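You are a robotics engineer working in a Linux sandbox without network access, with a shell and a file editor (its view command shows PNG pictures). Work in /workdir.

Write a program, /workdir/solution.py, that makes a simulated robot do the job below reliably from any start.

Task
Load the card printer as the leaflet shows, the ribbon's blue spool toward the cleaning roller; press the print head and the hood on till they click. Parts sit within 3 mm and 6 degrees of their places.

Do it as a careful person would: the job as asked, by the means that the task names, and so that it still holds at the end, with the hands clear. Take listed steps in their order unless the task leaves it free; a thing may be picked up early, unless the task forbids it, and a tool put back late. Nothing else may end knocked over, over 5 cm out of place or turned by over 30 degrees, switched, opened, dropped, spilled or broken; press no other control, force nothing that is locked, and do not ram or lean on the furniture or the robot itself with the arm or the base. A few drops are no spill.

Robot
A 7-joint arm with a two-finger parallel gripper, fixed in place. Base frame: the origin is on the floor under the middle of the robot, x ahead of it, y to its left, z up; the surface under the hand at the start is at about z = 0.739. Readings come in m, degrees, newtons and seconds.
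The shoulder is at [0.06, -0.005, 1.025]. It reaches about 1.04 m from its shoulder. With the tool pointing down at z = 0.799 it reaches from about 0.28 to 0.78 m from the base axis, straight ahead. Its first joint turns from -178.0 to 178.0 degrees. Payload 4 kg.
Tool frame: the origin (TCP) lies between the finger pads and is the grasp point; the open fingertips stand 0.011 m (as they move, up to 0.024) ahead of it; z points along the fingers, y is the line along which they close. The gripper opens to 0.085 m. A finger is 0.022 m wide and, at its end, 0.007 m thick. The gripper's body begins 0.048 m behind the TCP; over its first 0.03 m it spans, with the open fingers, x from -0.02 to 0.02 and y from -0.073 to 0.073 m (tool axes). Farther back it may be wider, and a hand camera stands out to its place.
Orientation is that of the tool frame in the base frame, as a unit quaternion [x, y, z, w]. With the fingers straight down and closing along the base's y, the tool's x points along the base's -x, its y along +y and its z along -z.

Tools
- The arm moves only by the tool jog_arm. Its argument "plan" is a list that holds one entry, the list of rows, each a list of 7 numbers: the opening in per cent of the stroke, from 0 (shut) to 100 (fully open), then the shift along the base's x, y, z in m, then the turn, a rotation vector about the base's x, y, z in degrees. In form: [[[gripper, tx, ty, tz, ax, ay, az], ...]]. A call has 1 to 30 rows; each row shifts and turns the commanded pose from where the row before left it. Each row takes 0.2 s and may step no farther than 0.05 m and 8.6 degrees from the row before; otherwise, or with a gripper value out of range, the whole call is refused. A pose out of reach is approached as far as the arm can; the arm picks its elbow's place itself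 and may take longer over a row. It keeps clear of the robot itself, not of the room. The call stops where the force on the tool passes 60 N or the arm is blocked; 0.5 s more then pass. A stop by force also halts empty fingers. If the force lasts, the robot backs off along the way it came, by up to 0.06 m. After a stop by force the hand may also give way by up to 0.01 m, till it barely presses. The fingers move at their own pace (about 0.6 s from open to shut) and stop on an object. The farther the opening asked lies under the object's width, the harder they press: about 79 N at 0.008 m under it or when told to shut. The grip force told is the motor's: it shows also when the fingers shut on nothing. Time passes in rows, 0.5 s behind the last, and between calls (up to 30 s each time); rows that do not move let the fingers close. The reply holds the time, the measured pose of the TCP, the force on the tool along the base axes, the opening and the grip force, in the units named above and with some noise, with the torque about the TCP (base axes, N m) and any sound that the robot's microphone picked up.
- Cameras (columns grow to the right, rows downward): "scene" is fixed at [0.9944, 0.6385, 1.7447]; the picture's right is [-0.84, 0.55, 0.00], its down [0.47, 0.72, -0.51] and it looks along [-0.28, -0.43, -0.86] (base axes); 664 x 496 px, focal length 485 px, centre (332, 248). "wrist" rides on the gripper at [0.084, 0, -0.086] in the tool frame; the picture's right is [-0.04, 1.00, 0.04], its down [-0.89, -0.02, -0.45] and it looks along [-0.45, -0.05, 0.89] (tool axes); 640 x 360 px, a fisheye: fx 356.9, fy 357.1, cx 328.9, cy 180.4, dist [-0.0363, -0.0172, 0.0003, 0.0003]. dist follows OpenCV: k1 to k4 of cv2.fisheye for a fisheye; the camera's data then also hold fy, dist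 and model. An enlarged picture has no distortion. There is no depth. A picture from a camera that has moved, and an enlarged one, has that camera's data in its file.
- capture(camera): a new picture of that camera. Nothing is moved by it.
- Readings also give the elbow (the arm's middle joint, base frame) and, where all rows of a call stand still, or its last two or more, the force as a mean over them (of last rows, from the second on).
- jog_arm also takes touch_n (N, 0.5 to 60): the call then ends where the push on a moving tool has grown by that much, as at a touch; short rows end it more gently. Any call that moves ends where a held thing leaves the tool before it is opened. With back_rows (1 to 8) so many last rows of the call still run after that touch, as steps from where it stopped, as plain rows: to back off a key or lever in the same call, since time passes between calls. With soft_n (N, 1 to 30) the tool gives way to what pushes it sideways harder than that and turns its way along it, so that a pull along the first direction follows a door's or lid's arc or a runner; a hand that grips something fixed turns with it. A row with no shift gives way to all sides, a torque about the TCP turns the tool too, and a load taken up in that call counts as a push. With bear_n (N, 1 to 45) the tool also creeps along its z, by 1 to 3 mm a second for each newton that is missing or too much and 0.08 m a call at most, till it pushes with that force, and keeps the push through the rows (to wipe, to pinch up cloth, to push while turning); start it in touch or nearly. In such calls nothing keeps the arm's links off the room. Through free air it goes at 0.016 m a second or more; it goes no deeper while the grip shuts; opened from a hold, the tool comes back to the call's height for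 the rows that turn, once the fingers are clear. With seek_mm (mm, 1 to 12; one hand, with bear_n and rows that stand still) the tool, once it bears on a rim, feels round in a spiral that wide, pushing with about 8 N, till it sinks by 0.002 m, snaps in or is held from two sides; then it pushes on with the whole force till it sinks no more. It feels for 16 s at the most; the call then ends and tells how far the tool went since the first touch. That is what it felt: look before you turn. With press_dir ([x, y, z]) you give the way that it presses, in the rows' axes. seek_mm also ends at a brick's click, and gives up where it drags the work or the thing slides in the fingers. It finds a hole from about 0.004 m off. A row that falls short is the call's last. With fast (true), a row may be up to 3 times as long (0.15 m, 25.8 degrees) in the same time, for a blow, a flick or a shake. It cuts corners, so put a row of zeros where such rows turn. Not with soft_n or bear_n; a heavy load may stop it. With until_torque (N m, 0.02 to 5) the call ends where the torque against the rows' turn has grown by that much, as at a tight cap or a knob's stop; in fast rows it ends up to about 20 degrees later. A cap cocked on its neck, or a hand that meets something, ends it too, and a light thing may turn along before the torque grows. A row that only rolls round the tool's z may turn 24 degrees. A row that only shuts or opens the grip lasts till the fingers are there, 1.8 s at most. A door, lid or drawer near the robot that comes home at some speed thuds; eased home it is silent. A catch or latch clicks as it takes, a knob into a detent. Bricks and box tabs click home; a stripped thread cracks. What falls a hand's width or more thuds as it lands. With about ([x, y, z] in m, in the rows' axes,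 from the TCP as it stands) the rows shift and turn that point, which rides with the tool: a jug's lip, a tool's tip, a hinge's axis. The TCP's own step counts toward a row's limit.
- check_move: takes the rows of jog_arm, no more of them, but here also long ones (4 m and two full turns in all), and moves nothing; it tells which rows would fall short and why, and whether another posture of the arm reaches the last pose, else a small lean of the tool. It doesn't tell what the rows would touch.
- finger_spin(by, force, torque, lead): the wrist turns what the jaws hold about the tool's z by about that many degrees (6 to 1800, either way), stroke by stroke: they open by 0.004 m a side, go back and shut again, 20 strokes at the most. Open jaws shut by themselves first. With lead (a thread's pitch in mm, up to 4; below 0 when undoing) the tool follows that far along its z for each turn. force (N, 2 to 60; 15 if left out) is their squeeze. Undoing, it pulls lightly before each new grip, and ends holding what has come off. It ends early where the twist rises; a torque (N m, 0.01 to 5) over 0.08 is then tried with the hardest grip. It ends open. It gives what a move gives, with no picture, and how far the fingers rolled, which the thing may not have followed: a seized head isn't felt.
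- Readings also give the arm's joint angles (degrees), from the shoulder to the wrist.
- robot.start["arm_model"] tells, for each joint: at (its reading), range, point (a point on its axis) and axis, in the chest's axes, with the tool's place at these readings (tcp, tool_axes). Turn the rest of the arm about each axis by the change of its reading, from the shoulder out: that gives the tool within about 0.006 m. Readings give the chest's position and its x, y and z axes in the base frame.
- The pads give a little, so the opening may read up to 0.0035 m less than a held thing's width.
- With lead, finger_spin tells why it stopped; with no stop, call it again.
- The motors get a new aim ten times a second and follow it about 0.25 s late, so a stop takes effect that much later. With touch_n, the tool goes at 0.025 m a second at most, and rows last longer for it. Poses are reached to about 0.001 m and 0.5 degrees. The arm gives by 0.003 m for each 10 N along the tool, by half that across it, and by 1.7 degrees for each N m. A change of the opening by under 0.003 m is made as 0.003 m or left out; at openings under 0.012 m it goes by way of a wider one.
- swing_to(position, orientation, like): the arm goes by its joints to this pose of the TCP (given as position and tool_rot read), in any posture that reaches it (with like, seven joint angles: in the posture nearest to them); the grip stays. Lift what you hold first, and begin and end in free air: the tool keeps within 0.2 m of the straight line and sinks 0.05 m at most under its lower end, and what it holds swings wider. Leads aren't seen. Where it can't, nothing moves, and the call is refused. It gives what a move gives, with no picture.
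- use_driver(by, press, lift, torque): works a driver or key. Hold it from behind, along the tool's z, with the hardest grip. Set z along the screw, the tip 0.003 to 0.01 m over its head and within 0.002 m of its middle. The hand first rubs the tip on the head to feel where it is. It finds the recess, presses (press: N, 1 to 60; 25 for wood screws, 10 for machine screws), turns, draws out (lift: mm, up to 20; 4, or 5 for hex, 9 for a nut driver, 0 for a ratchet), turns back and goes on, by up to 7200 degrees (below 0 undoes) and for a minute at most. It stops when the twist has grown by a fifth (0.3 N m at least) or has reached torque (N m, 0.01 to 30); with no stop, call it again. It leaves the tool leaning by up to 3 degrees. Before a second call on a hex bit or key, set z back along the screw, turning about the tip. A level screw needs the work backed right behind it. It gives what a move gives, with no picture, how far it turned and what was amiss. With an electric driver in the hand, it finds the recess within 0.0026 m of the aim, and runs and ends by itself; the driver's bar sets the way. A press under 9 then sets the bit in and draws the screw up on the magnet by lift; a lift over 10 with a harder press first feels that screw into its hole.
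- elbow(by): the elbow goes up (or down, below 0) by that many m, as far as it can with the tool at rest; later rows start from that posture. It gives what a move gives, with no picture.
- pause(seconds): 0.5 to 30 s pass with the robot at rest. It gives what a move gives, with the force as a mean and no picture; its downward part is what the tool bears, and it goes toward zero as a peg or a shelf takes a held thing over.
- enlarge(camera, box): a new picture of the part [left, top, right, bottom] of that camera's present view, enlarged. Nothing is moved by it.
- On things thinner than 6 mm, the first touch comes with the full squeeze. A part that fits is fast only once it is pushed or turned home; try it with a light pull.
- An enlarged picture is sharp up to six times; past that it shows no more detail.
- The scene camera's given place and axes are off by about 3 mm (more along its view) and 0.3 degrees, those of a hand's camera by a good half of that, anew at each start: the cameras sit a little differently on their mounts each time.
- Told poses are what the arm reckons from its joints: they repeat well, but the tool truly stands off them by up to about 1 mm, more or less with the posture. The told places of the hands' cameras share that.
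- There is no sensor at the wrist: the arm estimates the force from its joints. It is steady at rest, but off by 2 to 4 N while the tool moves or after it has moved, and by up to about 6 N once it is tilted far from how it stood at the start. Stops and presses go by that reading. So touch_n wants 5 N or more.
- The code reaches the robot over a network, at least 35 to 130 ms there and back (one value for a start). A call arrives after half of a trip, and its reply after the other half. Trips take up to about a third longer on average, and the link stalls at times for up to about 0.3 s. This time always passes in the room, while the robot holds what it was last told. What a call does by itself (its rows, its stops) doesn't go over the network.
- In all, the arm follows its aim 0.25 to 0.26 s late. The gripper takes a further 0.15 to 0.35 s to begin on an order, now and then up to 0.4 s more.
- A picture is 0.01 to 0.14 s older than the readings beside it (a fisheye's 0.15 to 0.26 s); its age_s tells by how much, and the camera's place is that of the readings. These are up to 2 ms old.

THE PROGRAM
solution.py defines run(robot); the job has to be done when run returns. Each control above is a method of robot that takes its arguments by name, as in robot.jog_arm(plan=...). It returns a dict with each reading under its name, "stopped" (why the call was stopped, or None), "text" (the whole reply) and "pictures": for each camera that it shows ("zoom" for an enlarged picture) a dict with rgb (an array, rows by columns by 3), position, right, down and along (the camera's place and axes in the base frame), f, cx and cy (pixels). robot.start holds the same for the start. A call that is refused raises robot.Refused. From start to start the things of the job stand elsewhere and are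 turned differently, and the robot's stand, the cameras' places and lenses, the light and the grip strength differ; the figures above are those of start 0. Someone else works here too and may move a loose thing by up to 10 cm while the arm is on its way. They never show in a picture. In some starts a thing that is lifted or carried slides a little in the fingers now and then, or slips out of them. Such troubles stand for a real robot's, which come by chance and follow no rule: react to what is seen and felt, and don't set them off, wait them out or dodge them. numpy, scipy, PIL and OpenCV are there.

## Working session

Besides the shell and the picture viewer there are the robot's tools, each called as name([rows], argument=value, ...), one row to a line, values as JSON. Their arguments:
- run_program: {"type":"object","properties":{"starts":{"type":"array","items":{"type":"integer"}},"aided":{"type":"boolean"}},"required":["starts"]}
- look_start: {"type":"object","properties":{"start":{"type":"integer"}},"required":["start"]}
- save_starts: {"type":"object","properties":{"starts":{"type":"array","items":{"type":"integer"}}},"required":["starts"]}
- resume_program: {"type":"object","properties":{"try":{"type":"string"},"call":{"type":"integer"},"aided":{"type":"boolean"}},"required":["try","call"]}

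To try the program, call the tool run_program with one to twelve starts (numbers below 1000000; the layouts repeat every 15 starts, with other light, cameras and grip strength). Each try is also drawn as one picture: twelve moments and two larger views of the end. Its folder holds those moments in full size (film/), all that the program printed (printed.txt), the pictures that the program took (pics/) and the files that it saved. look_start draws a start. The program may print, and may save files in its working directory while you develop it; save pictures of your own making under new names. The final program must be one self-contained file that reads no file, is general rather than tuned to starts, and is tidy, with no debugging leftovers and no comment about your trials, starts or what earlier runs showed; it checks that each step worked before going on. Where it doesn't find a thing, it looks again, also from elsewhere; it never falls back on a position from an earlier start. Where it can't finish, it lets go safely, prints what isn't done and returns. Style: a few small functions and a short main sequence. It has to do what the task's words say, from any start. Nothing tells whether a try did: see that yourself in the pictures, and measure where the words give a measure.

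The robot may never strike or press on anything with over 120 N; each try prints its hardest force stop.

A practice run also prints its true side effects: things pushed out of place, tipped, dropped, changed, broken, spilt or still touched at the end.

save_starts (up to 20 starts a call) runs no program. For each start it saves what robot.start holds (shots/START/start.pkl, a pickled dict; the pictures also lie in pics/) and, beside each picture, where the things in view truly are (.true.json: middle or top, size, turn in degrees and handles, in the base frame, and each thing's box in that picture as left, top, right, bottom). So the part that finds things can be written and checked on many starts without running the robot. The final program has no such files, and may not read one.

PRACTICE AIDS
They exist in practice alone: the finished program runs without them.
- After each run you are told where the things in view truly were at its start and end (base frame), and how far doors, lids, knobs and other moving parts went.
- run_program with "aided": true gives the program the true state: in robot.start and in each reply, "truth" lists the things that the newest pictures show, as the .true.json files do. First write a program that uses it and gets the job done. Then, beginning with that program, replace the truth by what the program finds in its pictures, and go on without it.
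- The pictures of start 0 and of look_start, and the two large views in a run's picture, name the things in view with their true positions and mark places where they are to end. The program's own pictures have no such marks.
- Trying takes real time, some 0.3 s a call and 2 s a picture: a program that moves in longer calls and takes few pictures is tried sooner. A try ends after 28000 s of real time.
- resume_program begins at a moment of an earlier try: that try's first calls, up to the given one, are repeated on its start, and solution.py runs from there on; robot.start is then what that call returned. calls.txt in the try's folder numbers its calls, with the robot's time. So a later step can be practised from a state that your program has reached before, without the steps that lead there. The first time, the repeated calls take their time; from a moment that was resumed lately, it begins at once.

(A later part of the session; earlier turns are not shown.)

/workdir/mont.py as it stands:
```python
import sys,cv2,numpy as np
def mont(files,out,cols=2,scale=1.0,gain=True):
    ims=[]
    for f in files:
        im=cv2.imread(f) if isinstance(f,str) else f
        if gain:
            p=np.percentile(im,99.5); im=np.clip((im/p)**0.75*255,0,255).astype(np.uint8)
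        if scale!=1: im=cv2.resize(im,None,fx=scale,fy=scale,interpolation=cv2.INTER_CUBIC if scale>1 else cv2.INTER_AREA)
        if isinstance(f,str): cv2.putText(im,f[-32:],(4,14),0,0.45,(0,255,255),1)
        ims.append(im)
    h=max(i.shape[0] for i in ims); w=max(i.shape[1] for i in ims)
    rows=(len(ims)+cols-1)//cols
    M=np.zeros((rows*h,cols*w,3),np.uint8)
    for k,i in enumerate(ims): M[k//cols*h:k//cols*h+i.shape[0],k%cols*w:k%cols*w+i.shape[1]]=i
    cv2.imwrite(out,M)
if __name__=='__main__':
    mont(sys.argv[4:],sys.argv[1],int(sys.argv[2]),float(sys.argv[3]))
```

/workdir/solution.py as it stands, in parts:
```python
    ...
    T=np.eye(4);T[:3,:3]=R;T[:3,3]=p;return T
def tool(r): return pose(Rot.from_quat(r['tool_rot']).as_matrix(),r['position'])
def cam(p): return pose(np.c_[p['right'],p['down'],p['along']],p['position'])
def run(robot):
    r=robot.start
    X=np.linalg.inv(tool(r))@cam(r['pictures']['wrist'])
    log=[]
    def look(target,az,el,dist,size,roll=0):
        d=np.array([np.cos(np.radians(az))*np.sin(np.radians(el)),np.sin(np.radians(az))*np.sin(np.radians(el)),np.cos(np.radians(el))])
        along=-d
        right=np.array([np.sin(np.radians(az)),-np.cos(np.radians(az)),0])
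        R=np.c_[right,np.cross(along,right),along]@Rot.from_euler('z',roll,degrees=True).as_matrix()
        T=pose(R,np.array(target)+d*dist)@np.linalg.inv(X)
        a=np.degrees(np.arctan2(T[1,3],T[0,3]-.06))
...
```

```bash
cd /workdir; ls runs/005_start6; head -8 runs/005_start6/calls.txt; python3 - <<'E'
import json,glob,pickle,numpy as np
L={}
for f in sorted(glob.glob('shots/*/pics/*.true.json')):
    s=int(f.split('/')[1])%15
    for t in json.load(open(f))['things']: L.setdefault(s,{})[t['name']]=t
json.dump(L,open('dev/layouts.json','w'))
for s in range(15):
    print(s,*[(n[-7:],L[s][n]['centre'],L[s][n]['size'][0],L[s][n]['yaw'],L[s][n]['tilt']) if n in L[s] else None for n in ('card printer','card printer leaflet','print head rest')])
st,log=pickle.load(open('runs/005_start6/log.pkl','rb'))
print(len(log),log[0]['pic']['rgb'].shape)
from scipy.spatial.transform import Rotation as Rot
for s in range(0,8):
    d=pickle.load(open(f'shots/{s}/start.pkl','rb')); p=d['pictures']['wrist']; R=Rot.from_quat(d['tool_rot']).as_matrix()
    print(R.T@(p['position']-d['position']),R.T@p['along'],p['f'],p['cx'],p['cy'],p['dist'])
import cv2
from mont import mont
ims=[]
for i,l in enumerate(log):
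    im=l['pic']['rgb'][...,::-1].copy(); cv2.putText(im,str(i),(5,20),0,0.7,(0,160,160),2); ims.append(im)
mont(ims[:18],'/tmp/a.png',4,0.75); mont(ims[18:],'/tmp/b.png',4,0.75)
E
```

```text
calls.txt
film
film.png
log.pkl
pics
printed.txt
solution.py
1 8.3 s swing_to
2 9.5 s pause
3 9.7 s enlarge
4 13.4 s swing_to
5 14.5 s pause
6 14.7 s enlarge
7 22.1 s swing_to
8 23.2 s pause
0 ('printer', [0.678, 0.147, 0.788], 0.42, 108.0, 0) ('leaflet', [0.343, 0.055, 0.863], 0.391, 88.0, 0) None
1 ('printer', [0.705, 0.149, 0.787], 0.386, 96.0, 0) ('leaflet', [0.366, -0.049, 0.866], 0.392, 91.0, 0) ('ad rest', [0.579, -0.247, 0.751], 0.047, 48.0, 0)
2 ('printer', [0.663, 0.012, 0.79], 0.424, 104.0, 0) ('leaflet', [0.31, -0.138, 0.875], 0.425, 87.0, 0) ('ad rest', [0.498, -0.434, 0.75], 0.051, 90.0, 0)
3 ('printer', [0.634, -0.032, 0.792], 0.417, 100.0, 0) ('leaflet', [0.301, -0.127, 0.885], 0.445, 88.0, 0) None
4 ('printer', [0.62, 0.084, 0.781], 0.409, 88.0, 0) ('leaflet', [0.314, -0.037, 0.871], 0.433, 88.0, 0) ('ad rest', [0.489, -0.305, 0.743], 0.05, 133.0, 0)
5 ('printer', [0.669, 0.149, 0.781], 0.394, 58.0, 0) ('leaflet', [0.307, 0.05, 0.877], 0.446, 88.0, 0) ('ad rest', [0.538, -0.169, 0.744], 0.048, 49.0, 0)
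6 ('printer', [0.61, -0.09, 0.797], 0.424, -70.0, 0) None None
7 ('printer', [0.592, 0.171, 0.781], 0.415, 121.0, 0) ('leaflet', [0.297, -0.004, 0.86], 0.4, 87.0, 0) ('ad rest', [0.514, -0.136, 0.742], 0.05, 86.0, 180)
8 ('printer', [0.622, -0.054, 0.789], 0.384, -72.0, 0) None ('ad rest', [0.707, 0.34, 0.753], 0.046, -101.0, 0)
9 ('printer', [0.64, -0.175, 0.79], 0.394, -93.0, 0) ('leaflet', [0.882, 0.041, 0.879], 0.425, -92.0, 0) None
10 ('printer', [0.699, 0.266, 0.783], 0.422, 64.0, 0) ('leaflet', [0.346, 0.174, 0.862], 0.404, 86.0, 0) ('ad rest', [0.523, -0.077, 0.744], 0.051, 92.0, 0)
11 ('printer', [0.627, 0.362, 0.775], 0.388, 89.0, 0) ('leaflet', [0.312, 0.181, 0.873], 0.453, 93.0, 0) ('ad rest', [0.511, 0.009, 0.753], 0.047, 74.0, 90)
12 ('printer', [0.61, -0.126, 0.793], 0.385, -95.0, 0) None ('ad rest', [0.692, 0.263, 0.772], 0.047, -89.0, 90)
13 ('printer', [0.642, 0.075, 0.785], 0.388, 68.0, 0) ('leaflet', [0.366, -0.116, 0.865], 0.394, 84.0, 0) ('ad rest', [0.575, -0.279, 0.764], 0.047, 87.0, 90)
14 ('printer', [0.652, 0.203, 0.783], 0.419, 150.0, 0) ('leaflet', [0.321, 0.011, 0.859], 0.393, 96.0, 0) ('ad rest', [0.518, -0.231, 0.744], 0.051, 59.0, 0)
33 (640, 640, 3)
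[ 0.0841  0.0009 -0.0863] [-0.4529 -0.0484  0.8903] 356.9 328.9 180.4 [-0.0363 -0.0172  0.0003  0.0003]
[ 0.0744 -0.0024 -0.0805] [-0.4006 -0.0457  0.9151] 326.7 331.1 175.6 [ 0.0057 -0.0212 -0.001   0.0009]
[ 0.0771  0.002  -0.0824] [-0.446   0.0498  0.8936] 341.1 313.9 190.8 [-0.0132 -0.0092  0.0001  0.0004]
[ 0.07825322  0.00475685 -0.08451371] [-0.4286153  -0.03906092  0.90272183] 355.3 318.5 182.5 [-0.056  -0.0367 -0.004   0.0011]
[ 0.07858804  0.00605719 -0.0829    ] [-0.39508861 -0.05609029  0.9169    ] 352.2 315.8 188.0 [-0.0515 -0.0132 -0.0003  0.0004]
[ 0.08110801  0.00400658 -0.08439199] [-0.48234799  0.0256135   0.87565201] 342.6 319.4 185.9 [-0.008  -0.0063 -0.0027  0.0002]
[ 0.0748     -0.0007358  -0.08210164] [-0.3528      0.03022954  0.93526233] 351.6 319.4 188.2 [-0.0579 -0.0158 -0.0013 -0.    ]
[ 0.0835 -0.0019 -0.0854] [-0.4398  0.0358  0.8974] 328.5 326.3 178.5 [-0.0193 -0.023   0.0018 -0.0003]
```

View /tmp/a.png

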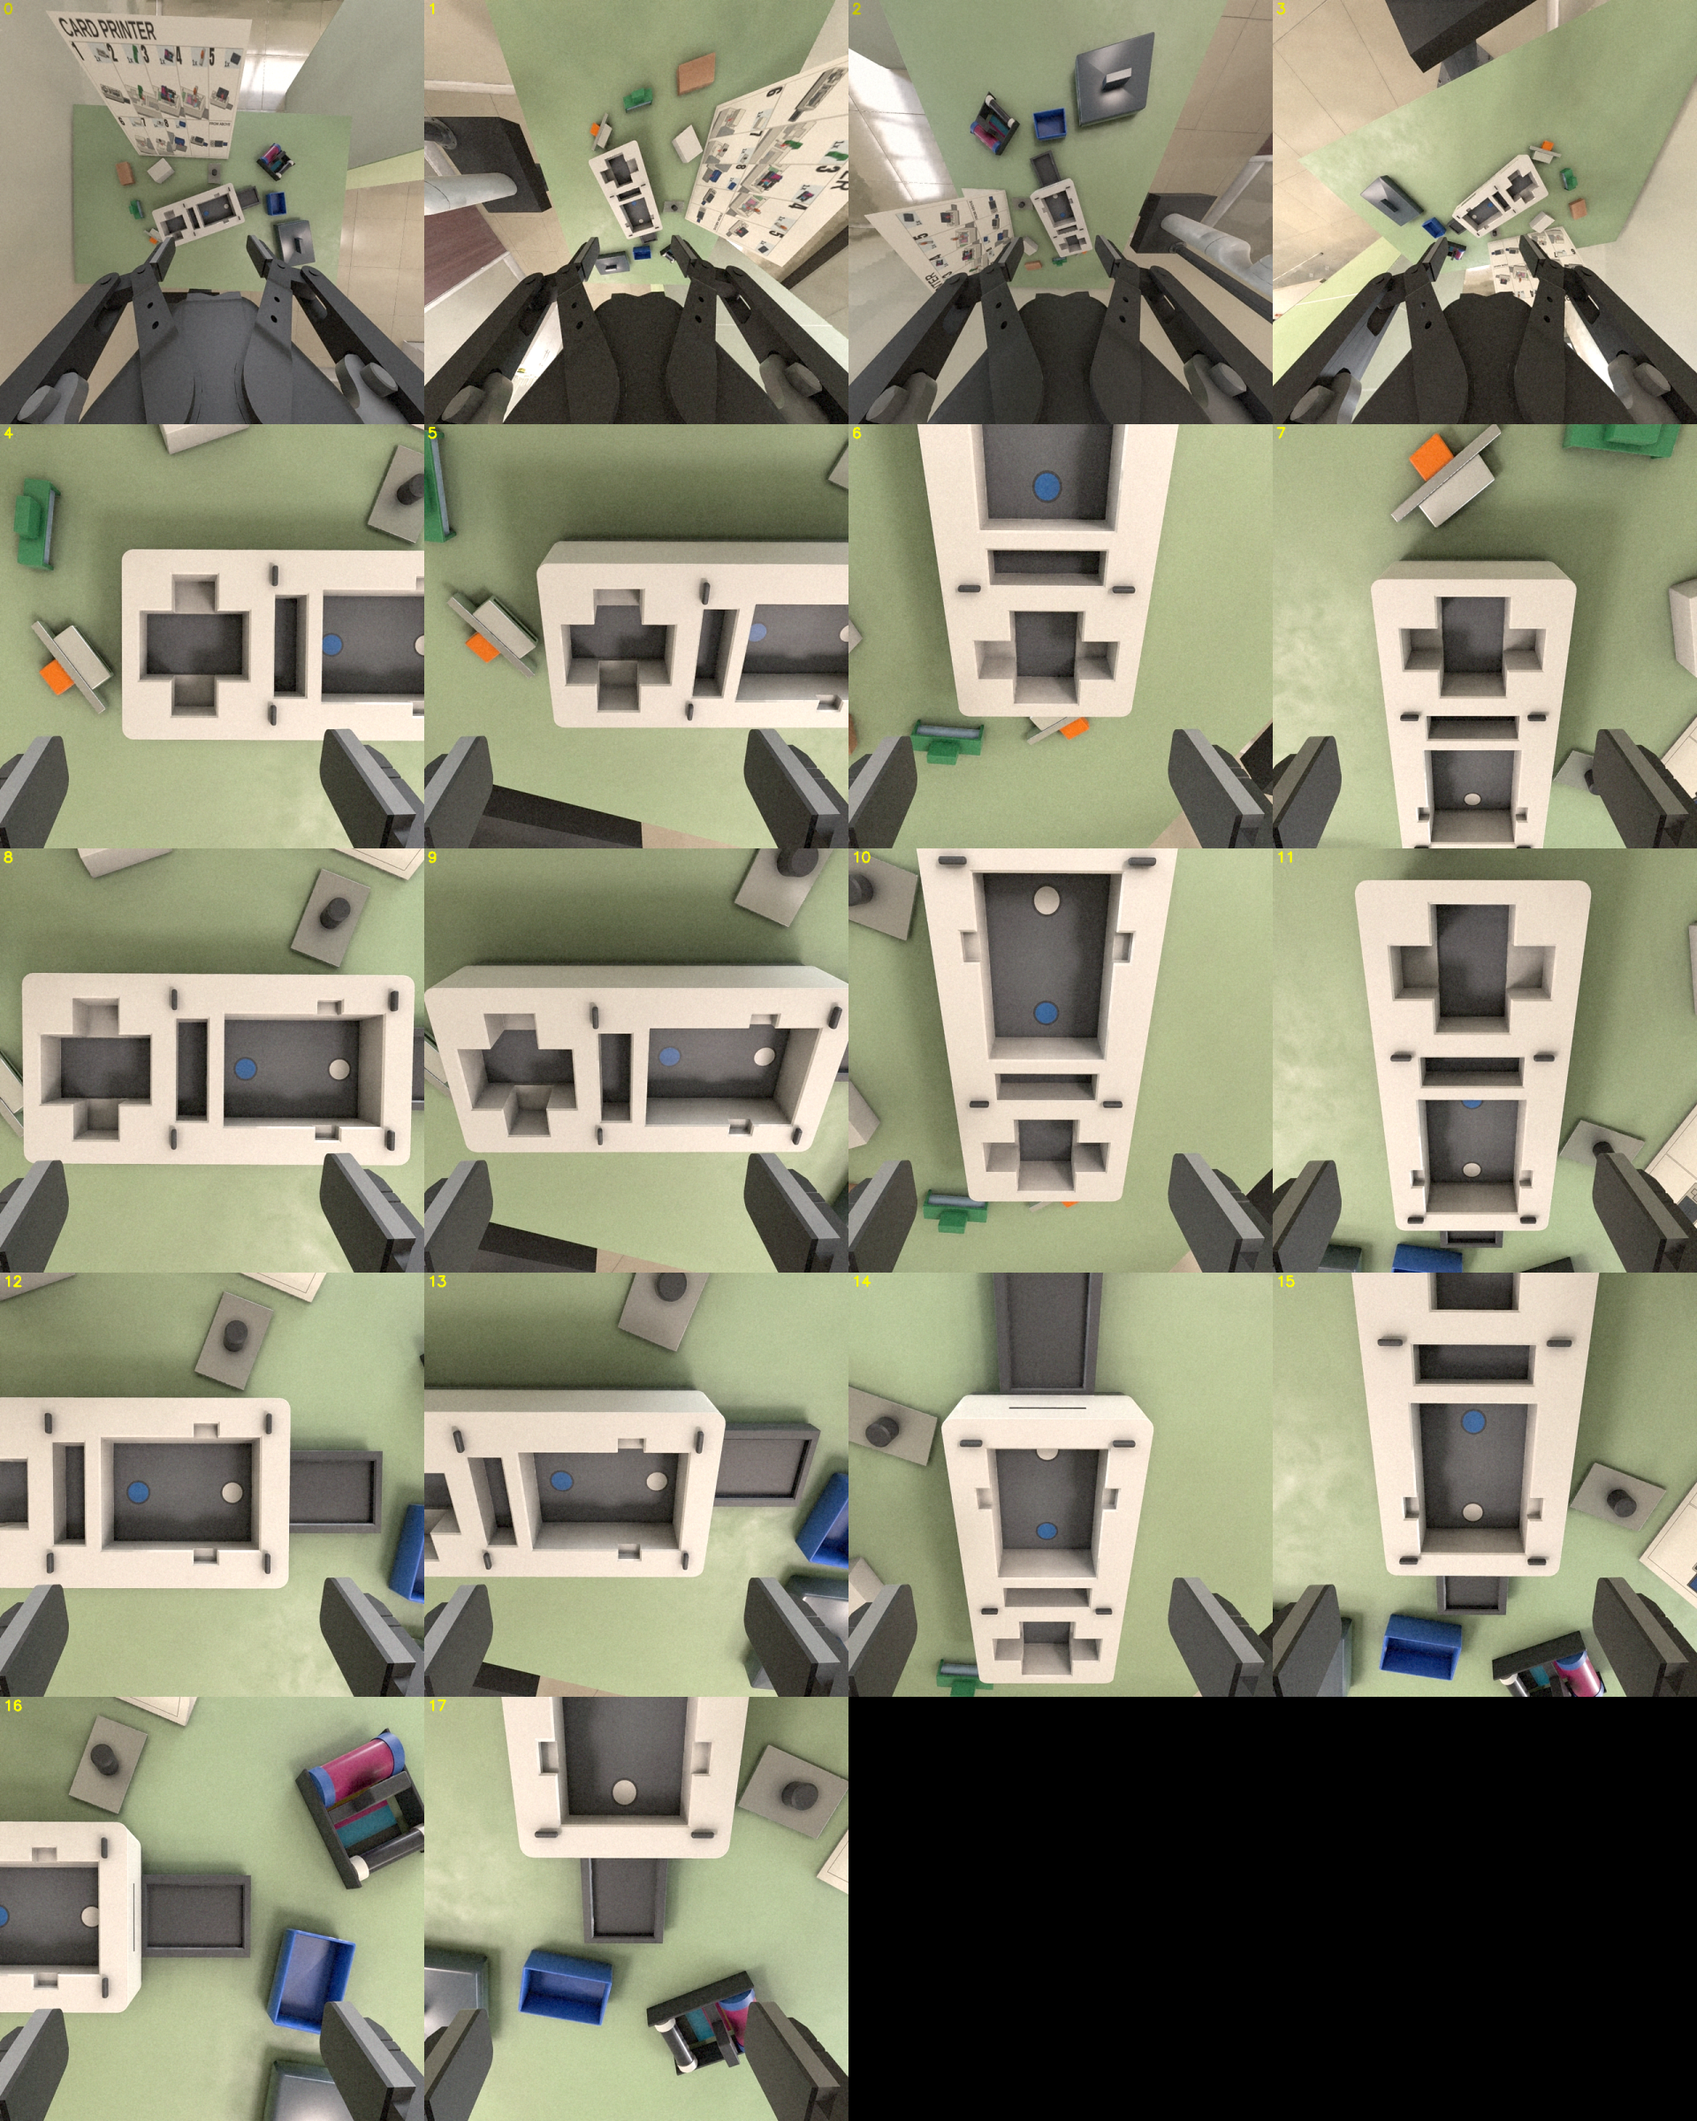

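View /tmp/b.png

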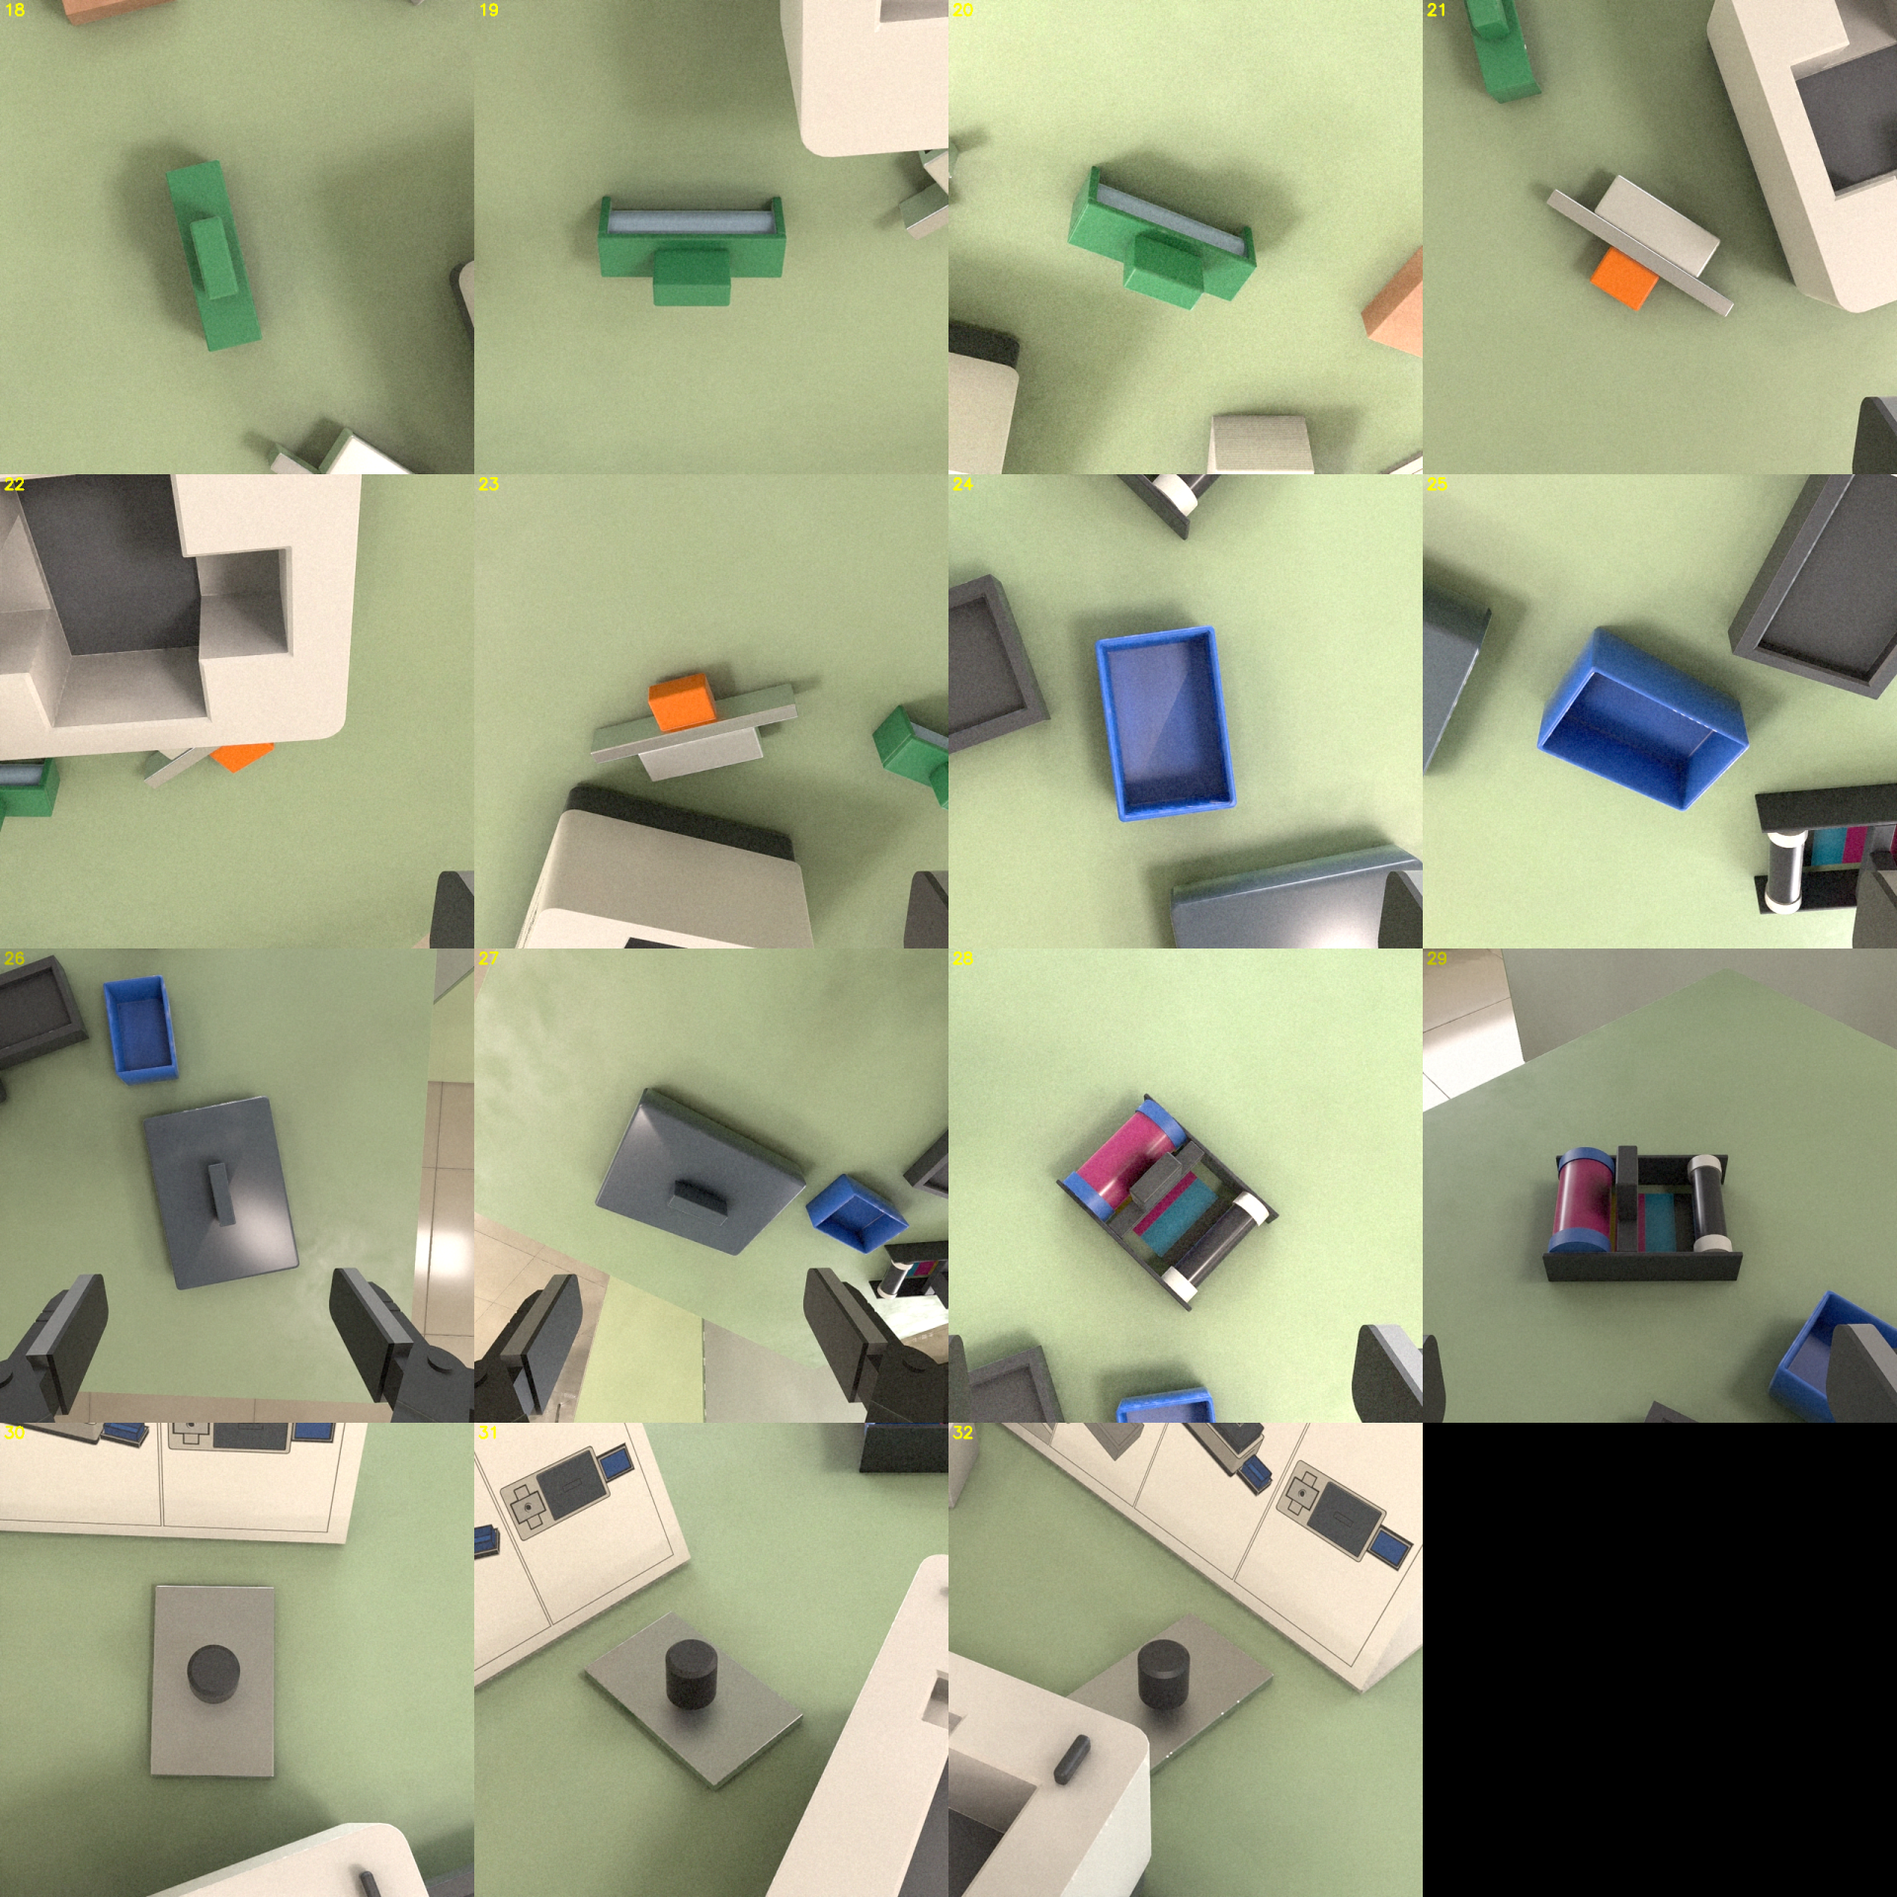

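```bash
cd /workdir; cat > dev/u.py <<'E'
import numpy as np,cv2,pickle,json,sys
sys.path.insert(0,'/workdir')
from scipy.spatial.transform import Rotation as Rot
from mont import mont
np.set_printoptions(precision=4,suppress=True,linewidth=170)
def pose(R,p):
    T=np.eye(4);T[:3,:3]=R;T[:3,3]=p;return T
def rz(d): return Rot.from_euler('z',d,degrees=True).as_matrix()
def cam(p): return pose(np.c_[p['right'],p['down'],p['along']],p['position'])
def proj(p,X):
    c=(X-p['position'])@np.c_[p['right'],p['down'],p['along']]
    return c[...,:2]/c[...,2:]*p['f']+[p['cx'],p['cy']]
def ortho(p,T,xr,yr,res=.25,grid=10):
    xs=np.arange(xr[0],xr[1],res);ys=np.arange(yr[1],yr[0],-res)
    X=np.stack([*np.meshgrid(xs,ys),np.zeros((len(ys),len(xs)))],-1)/1000@T[:3,:3].T+T[:3,3]
    uv=(proj(p,X)-.5).astype(np.float32)
    im=cv2.remap(p['rgb'][...,::-1],uv[...,0],uv[...,1],cv2.INTER_CUBIC)
    im=np.clip((im/np.percentile(im,99.5))**.6*255,0,255).astype(np.uint8)
    for x in range(int(np.ceil(xr[0]/grid))*grid,xr[1],grid):
        for y in range(int(np.ceil(yr[0]/grid))*grid,yr[1],grid):
            cv2.circle(im,(int((x-xr[0])/res),int((yr[1]-y)/res)),1,(0,0,255),-1)
        cv2.putText(im,str(x),(int((x-xr[0])/res)-12,12),0,.35,(0,0,255),1)
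    for y in range(int(np.ceil(yr[0]/grid))*grid,yr[1],grid): cv2.putText(im,str(y),(2,int((yr[1]-y)/res)+4),0,.35,(0,0,255),1)
    return im
LAY={int(k):v for k,v in json.load(open('/workdir/dev/layouts.json')).items()}
E
cd dev; python3 - <<'E'
from u import *
st,log=pickle.load(open('../runs/005_start6/log.pkl','rb'))
p=st['pictures']['wrist'];print(p['f'],p['fy'],p['cx'],p['cy'],p['dist'])
for i,(size,dist) in ((0,(.4,.38)),(4,(.17,.3)),(18,(.11,.33)),(21,(.13,.33)),(26,(.22,.33)),(30,(.11,.36))):
    h=min(179,357*size/dist/2); w=h*16/9
    box=[int(max(0,329-w)),int(180-h),int(min(640,329+w)),int(180+h)]
    q=log[i]['pic']; r=log[i]['r']
    K=np.array([[p['f'],0,p['cx']],[0,p['fy'],p['cy']],[0,0,1]])
    un=cv2.fisheye.undistortPoints(np.array([[[box[0],box[1]],[box[2],box[1]],[box[2],box[3]],[box[0],box[3]]]],float),K,np.array(p['dist']))[0]
    print(box,q['f'],q['cx'],q['cy'],'range',-q['cx']/q['f'],(640-q['cx'])/q['f'],-q['cy']/q['f'],(640-q['cy'])/q['f'],un.min(0),un.max(0), Rot.from_quat(r['tool_rot']).inv().apply(q['along']))
for n in LAY[0]:
    S=np.array([LAY[s][n]['size'] for s in range(15) if n in LAY[s]]); k=np.array([LAY[s]['card printer']['size'][0] for s in range(15) if n in LAY[s]])
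    print(n,(S/k[:,None]).mean(0)*424,(S/k[:,None]).std(0)*424)
T=pose(rz(-70),[.61,-.09,.7485+.094])
a=ortho(log[8]['pic'],T,(-220,130),(-85,85),.2)
b=ortho(log[16]['pic'],T@pose(np.eye(3),[0,0,-.075]),(90,225),(-50,50),.2)
cv2.imwrite('/tmp/a.png',np.vstack([a,np.pad(b,((0,0),(0,a.shape[1]-b.shape[1]),(0,0)))]))
E
```

```text
351.6 351.8 319.4 188.2 [-0.0579 -0.0158 -0.0013 -0.    ]
[10, 1, 640, 359] 149.2 319.8 319.8 range -2.1434316353887404 2.1461126005361932 -2.1434316353887404 2.1461126005361932 [-1.9261 -1.2948] [2.2188 1.0803] [-0.3517  0.0298  0.9357]
[149, 78, 508, 281] 532.1 299.2 336.8 range -0.5623003194888179 0.6404811125728247 -0.6329637286224394 0.5698177034392031 [-0.5625 -0.3738] [0.6402 0.31  ] [-0.3525  0.029   0.9354]
[223, 120, 434, 239] 1011.7 290.0 347.0 range -0.2866462390036572 0.34595235741820696 -0.3429870514974795 0.2896115449243847 [-0.2871 -0.2057] [0.3459 0.1521] [-0.3508  0.0277  0.9361]
[203, 109, 454, 250] 831.4 294.0 343.0 range -0.35362039932643735 0.4161655039692086 -0.41255713254751025 0.3572287707481357 [-0.3539 -0.2447] [0.416  0.1892] [-0.3526  0.0283  0.9353]
[117, 61, 540, 299] 418.6 300.0 334.2 range -0.7166746297181079 0.8122312470138556 -0.7983755375059722 0.7305303392259914 [-0.7172 -0.4678] [0.8118 0.3996] [-0.3507  0.0283  0.936 ]
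[232, 125, 425, 234] 1114.8 287.7 349.5 range -0.25807319698600645 0.31602081090778616 -0.3135091496232508 0.2605848582705418 [-0.2582 -0.1889] [0.3158 0.136 ] [-0.3514  0.0277  0.9359]
cleaning roller [24.6596 82.0199 51.4214] [0.359  0.2698 0.3235]
ribbon cassette [127.218   90.2696  67.6954] [0.3237 0.2704 0.291 ]
blank card stack [87.957  55.4729 39.0517] [0.31   0.3853 0.3326]
card weight [87.121  54.9121 28.712 ] [0.2202 0.2155 0.2946]
card catcher [94.3887 61.5452 37.026 ] [0.3661 0.3029 0.3334]
print head [ 18.3823 112.8935  56.4456] [0.2555 0.3001 0.3888]
printer hood [186.9533 135.5344  59.4461] [0.2135 0.2761 0.3408]
card printer leaflet [435.5709 199.8076 275.2318] [30.702  14.308  19.4745]
card printer [424.     153.9775  97.5977] [0.     0.3048 0.3467]
```

View /tmp/a.png

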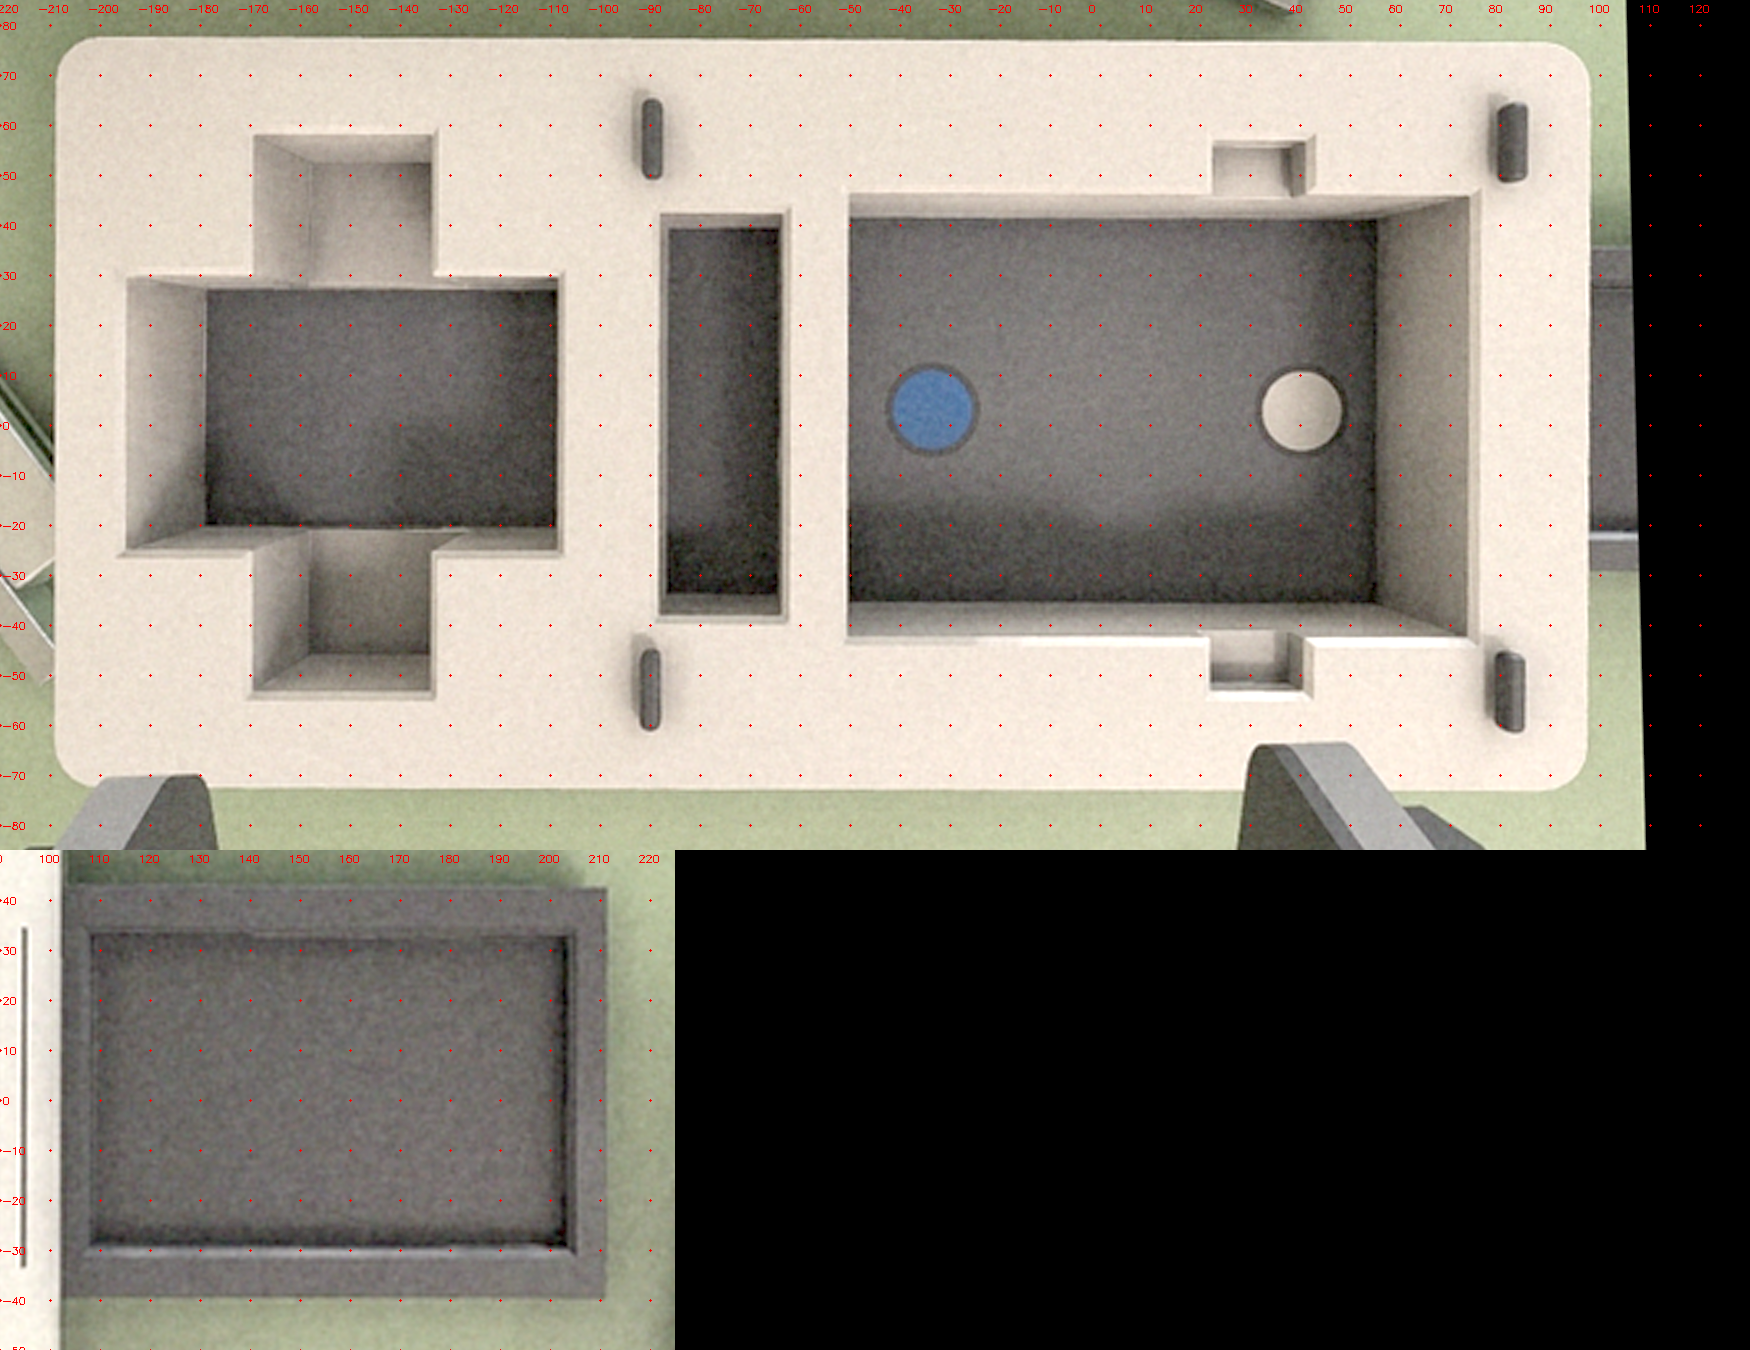

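```bash
cd /workdir; cat > solution.py <<'E'
import numpy as np, pickle
from scipy.spatial.transform import Rotation as Rot
def pose(R,p):
    T=np.eye(4);T[:3,:3]=R;T[:3,3]=p;return T
def tool(r): return pose(Rot.from_quat(r['tool_rot']).as_matrix(),r['position'])
def proj(p,X):
    c=(X-p['position'])@np.c_[p['right'],p['down'],p['along']]
    return c[...,:2]/c[...,2:]*p['f']+[p['cx'],p['cy']]
def run(robot):
    sc=robot.start['pictures']['scene']
    log=[]
    P=np.array([0.5,-0.25,0.98])
    v=P+[0,0,.08]-sc['position']; v/=np.linalg.norm(v)
    side=np.cross(v,[0,0,1]);side/=np.linalg.norm(side)
    z=np.cross(v,side)
    def shot(r):
        T=tool(r); c=proj(sc,T[:3,3]-.1*T[:3,2])
        z=robot.enlarge(camera='scene',box=[int(c[0]-110),int(max(0,c[1]-115)),int(c[0]+110),int(c[1]+115)])
        w=robot.enlarge(camera='wrist',box=[0,0,640,360])
        log.append(dict(r=r,pic=z['pictures']['zoom'],w=w['pictures']['zoom']))
        print(r['joint angles'],r['finger_gap'])
    robot.jog_arm(plan=[[[100,0,0,.04,0,0,0]]*2])
    for y,gs in ((v,(100,)),(side,(100,50,15,0)),(-v,(0,))):
        R=np.c_[np.cross(y,z),y,z]
        robot.swing_to(position=P.tolist(),orientation=Rot.from_matrix(R).as_quat().tolist(),like=[-30,30,0,80,0,60,0])
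        for g in gs:
            r=robot.jog_arm(plan=[[[g,0,0,0,0,0,0]]*4]); shot(r)
    print(r['text'])
    r=robot.swing_to(position=[.55,-.25,1.0],orientation=[1,0,0,0],like=[-27,40,0,70,0,70,-27])
    print(r['joint angles'],r['elbow'],r['t'])
    for rows in ([[0,0,.04,0,0,0,0]]*10,[[0,0,0,0,0,0,8]]*15,[[0,0,0,0,0,0,8]]*4,[[0,0,0,0,0,0,-8]]*19,[[0,0,0,0,6,0,0]]*7,[[0,0.02,0,0,0,0,0]]*5,[[0,0,0,0,0,0,0]]*20):
        r=robot.jog_arm(plan=[rows]); print(r['joint angles'],r['elbow'],r['position'],r['tool_rot'],r['wrist_force'],r['stopped'],r['t'])
    print(robot.check_move(plan=[[[0,0.1,0,0,0,0,0]]*4]))
    pickle.dump((robot.start,log),open('log.pkl','wb'))
E
```

```text
(no output)
```

run_program(starts=[8])

```text
start 8: the program ran to its end; ended at 55 s after 31 calls; force stops 0; side effects: none; picture: runs/006_start8/film.png
truly, at the start (base frame, m): cleaning roller middle [0.622, 0.288, 0.768], turned 75.0 degrees; ribbon cassette middle [0.768, -0.356, 0.776], turned 146.0 degrees; blank card stack middle [0.489, 0.174, 0.763], turned 104.0 degrees; card weight middle [0.762, 0.029, 0.758], turned 84.0 degrees; card catcher middle [0.492, -0.273, 0.762], turned -11.0 degrees; print head middle [0.742, 0.232, 0.753], turned -156.0 degrees; printer hood middle [0.53, -0.453, 0.772], turned -99.0 degrees
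truly, at the end (base frame, m): cleaning roller middle [0.622, 0.288, 0.768], turned 75.0 degrees; ribbon cassette middle [0.768, -0.356, 0.776], turned 146.0 degrees; blank card stack middle [0.489, 0.174, 0.763], turned 104.0 degrees; card weight middle [0.762, 0.029, 0.758], turned 84.0 degrees; card catcher middle [0.492, -0.273, 0.762], turned -11.0 degrees; print head middle [0.742, 0.232, 0.753], turned -156.0 degrees; printer hood middle [0.53, -0.453, 0.772], turned -99.0 degrees; card printer middle [0.622, -0.054, 0.789], turned -72.0 degrees; print head rest middle [0.707, 0.34, 0.753], turned -101.0 degrees; card printer leaflet middle [0.921, 0.081, 0.873], turned -89.0 degrees
[23.9, 68.2, 105.5, 83.6, -50.8, 89.0, -134.7] 0.0851
[-35.9, 36.6, -36.9, 80.7, 45.1, 82.5, 58.3] 0.0851
[-35.9, 36.6, -36.9, 80.7, 45.1, 82.5, 58.3] 0.0428
[-35.9, 36.6, -36.9, 80.7, 45.1, 82.5, 58.3] 0.0127
[-35.9, 36.6, -36.9, 80.7, 45.1, 82.5, 58.3] 0.0
[-9.5, 31.4, 8.4, 82.0, 22.2, 71.1, -13.9] 0.0
t: 31.6
position: [0.5002, -0.2502, 0.9803]
tool_rot: [0.956, -0.192, -0.044, 0.216]
wrist_force: [1.0, 0.3, -2.6]
mean force: [1.09, 0.34, -2.71]
torque: [-0.12, 0.26, -0.01]
finger_gap: 0.0
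gripper_force: 40.8
joint angles: [-9.5, 31.4, 8.4, 82.0, 22.2, 71.1, -13.9]
elbow: [0.2759, -0.0419, 1.3831]
joints allow a turn about the tool's z of: [230.0, -210.0]
chest position: [-0.0, -0.0, 1.025]
chest axes: [[1.0, 0.0, 0.0], [0.0, 1.0, 0.0], [0.0, 0.0, 1.0]]
[-43.6, 39.3, -34.0, 64.8, 21.2, 81.8, 12.8] [0.246, -0.187, 1.353] 34.5
[-2.9, 34.5, -36.0, 73.9, 20.0, 78.0, -32.5] [0.2942, -0.0179, 1.3741] [0.5498, 0.1511, 1.0002] [1.0, 0.0, -0.002, 0.002] [1.7, 1.2, -1.5] None 37.2
[-14.3, 43.6, -64.3, 74.1, 38.8, 84.7, 74.1] [0.335, -0.0791, 1.3329] [0.5501, 0.1502, 0.9998] [0.498, 0.867, 0.001, 0.002] [0.9, 0.7, -1.4] None 40.8
[-16.0, 47.2, -71.8, 73.8, 44.4, 88.1, 102.2] [0.35, -0.093, 1.315] [0.5502, 0.1501, 1.0001] [0.24, 0.971, 0.0, 0.002] [2.0, 0.7, -1.8] None 42.2
[-2.9, 34.1, -35.3, 74.2, 19.3, 77.5, -32.0] [0.2917, -0.0181, 1.375] [0.5505, 0.15, 1.0001] [1.0, -0.002, 0.0, -0.001] [1.5, -0.5, -1.9] None 46.6
[-37.5, 43.3, -55.2, 86.5, -8.6, 59.7, -2.8] [0.2808, -0.1801, 1.335] [0.5503, 0.1502, 1.0001] [0.933, 0.002, 0.0, -0.359] [1.4, 0.5, -1.2] None 48.5
[-26.1, 53.3, -50.1, 61.9, -3.9, 71.4, -6.0] [0.3568, -0.1539, 1.2798] [0.6502, 0.1502, 0.9997] [0.934, 0.002, -0.002, -0.358] [0.6, 1.1, -1.9] None 50.1
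[-26.2, 53.2, -50.1, 62.2, -3.9, 71.1, -6.0] [0.356, -0.1548, 1.2811] [0.6498, 0.1499, 0.9997] [0.934, 0.002, -0.001, -0.358] [1.4, 1.3, -1.9] None 54.7
{'stopped': None, 'text': 'would fall short: row 2, 3, 4 (row 2: joint 4 at its end (1 is at the shoulder); short by 0.085 m and 0.0 degrees; no clear posture reaches the last pose from here)', 'would fall short': 'row 2, 3, 4 (row 2: joint 4 at its end (1 is at the shoulder); short by 0.085 m and 0.0 degrees; no clear posture reaches the last pose from here)', 'pictures': {}}
```

```bash
cd /workdir/dev; python3 - <<'E'
from u import *
st,log=pickle.load(open('../runs/006_start8/log.pkl','rb'))
def tool(r): return pose(Rot.from_quat(r['tool_rot']).as_matrix(),r['position'])
ims=[]
for i,l in enumerate(log):
    T=tool(l['r'])
    R=np.c_[[1,0,0],[0,0,-1],[0,1,0]] if i in(0,5) else np.c_[[0,1,0],[0,0,-1],[-1,0,0]]
    ims.append(ortho(l['pic'],T@pose(R,[0,0,0]),(-100,130),(-35,240),.4))
mont(ims,'/tmp/a.png',3,1,False)
mont([l['w']['rgb'][200:500,120:520,::-1] for l in log[1:5]],'/tmp/b.png',4,1)
X=np.linalg.inv(tool(st))@cam(st['pictures']['wrist']);print(X)
E
```

```text
[[-0.0745 -0.8678 -0.4912  0.0749]
 [ 0.9944 -0.1026  0.0304  0.0051]
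 [-0.0767 -0.4862  0.8705 -0.0874]
 [ 0.      0.      0.      1.    ]]
```

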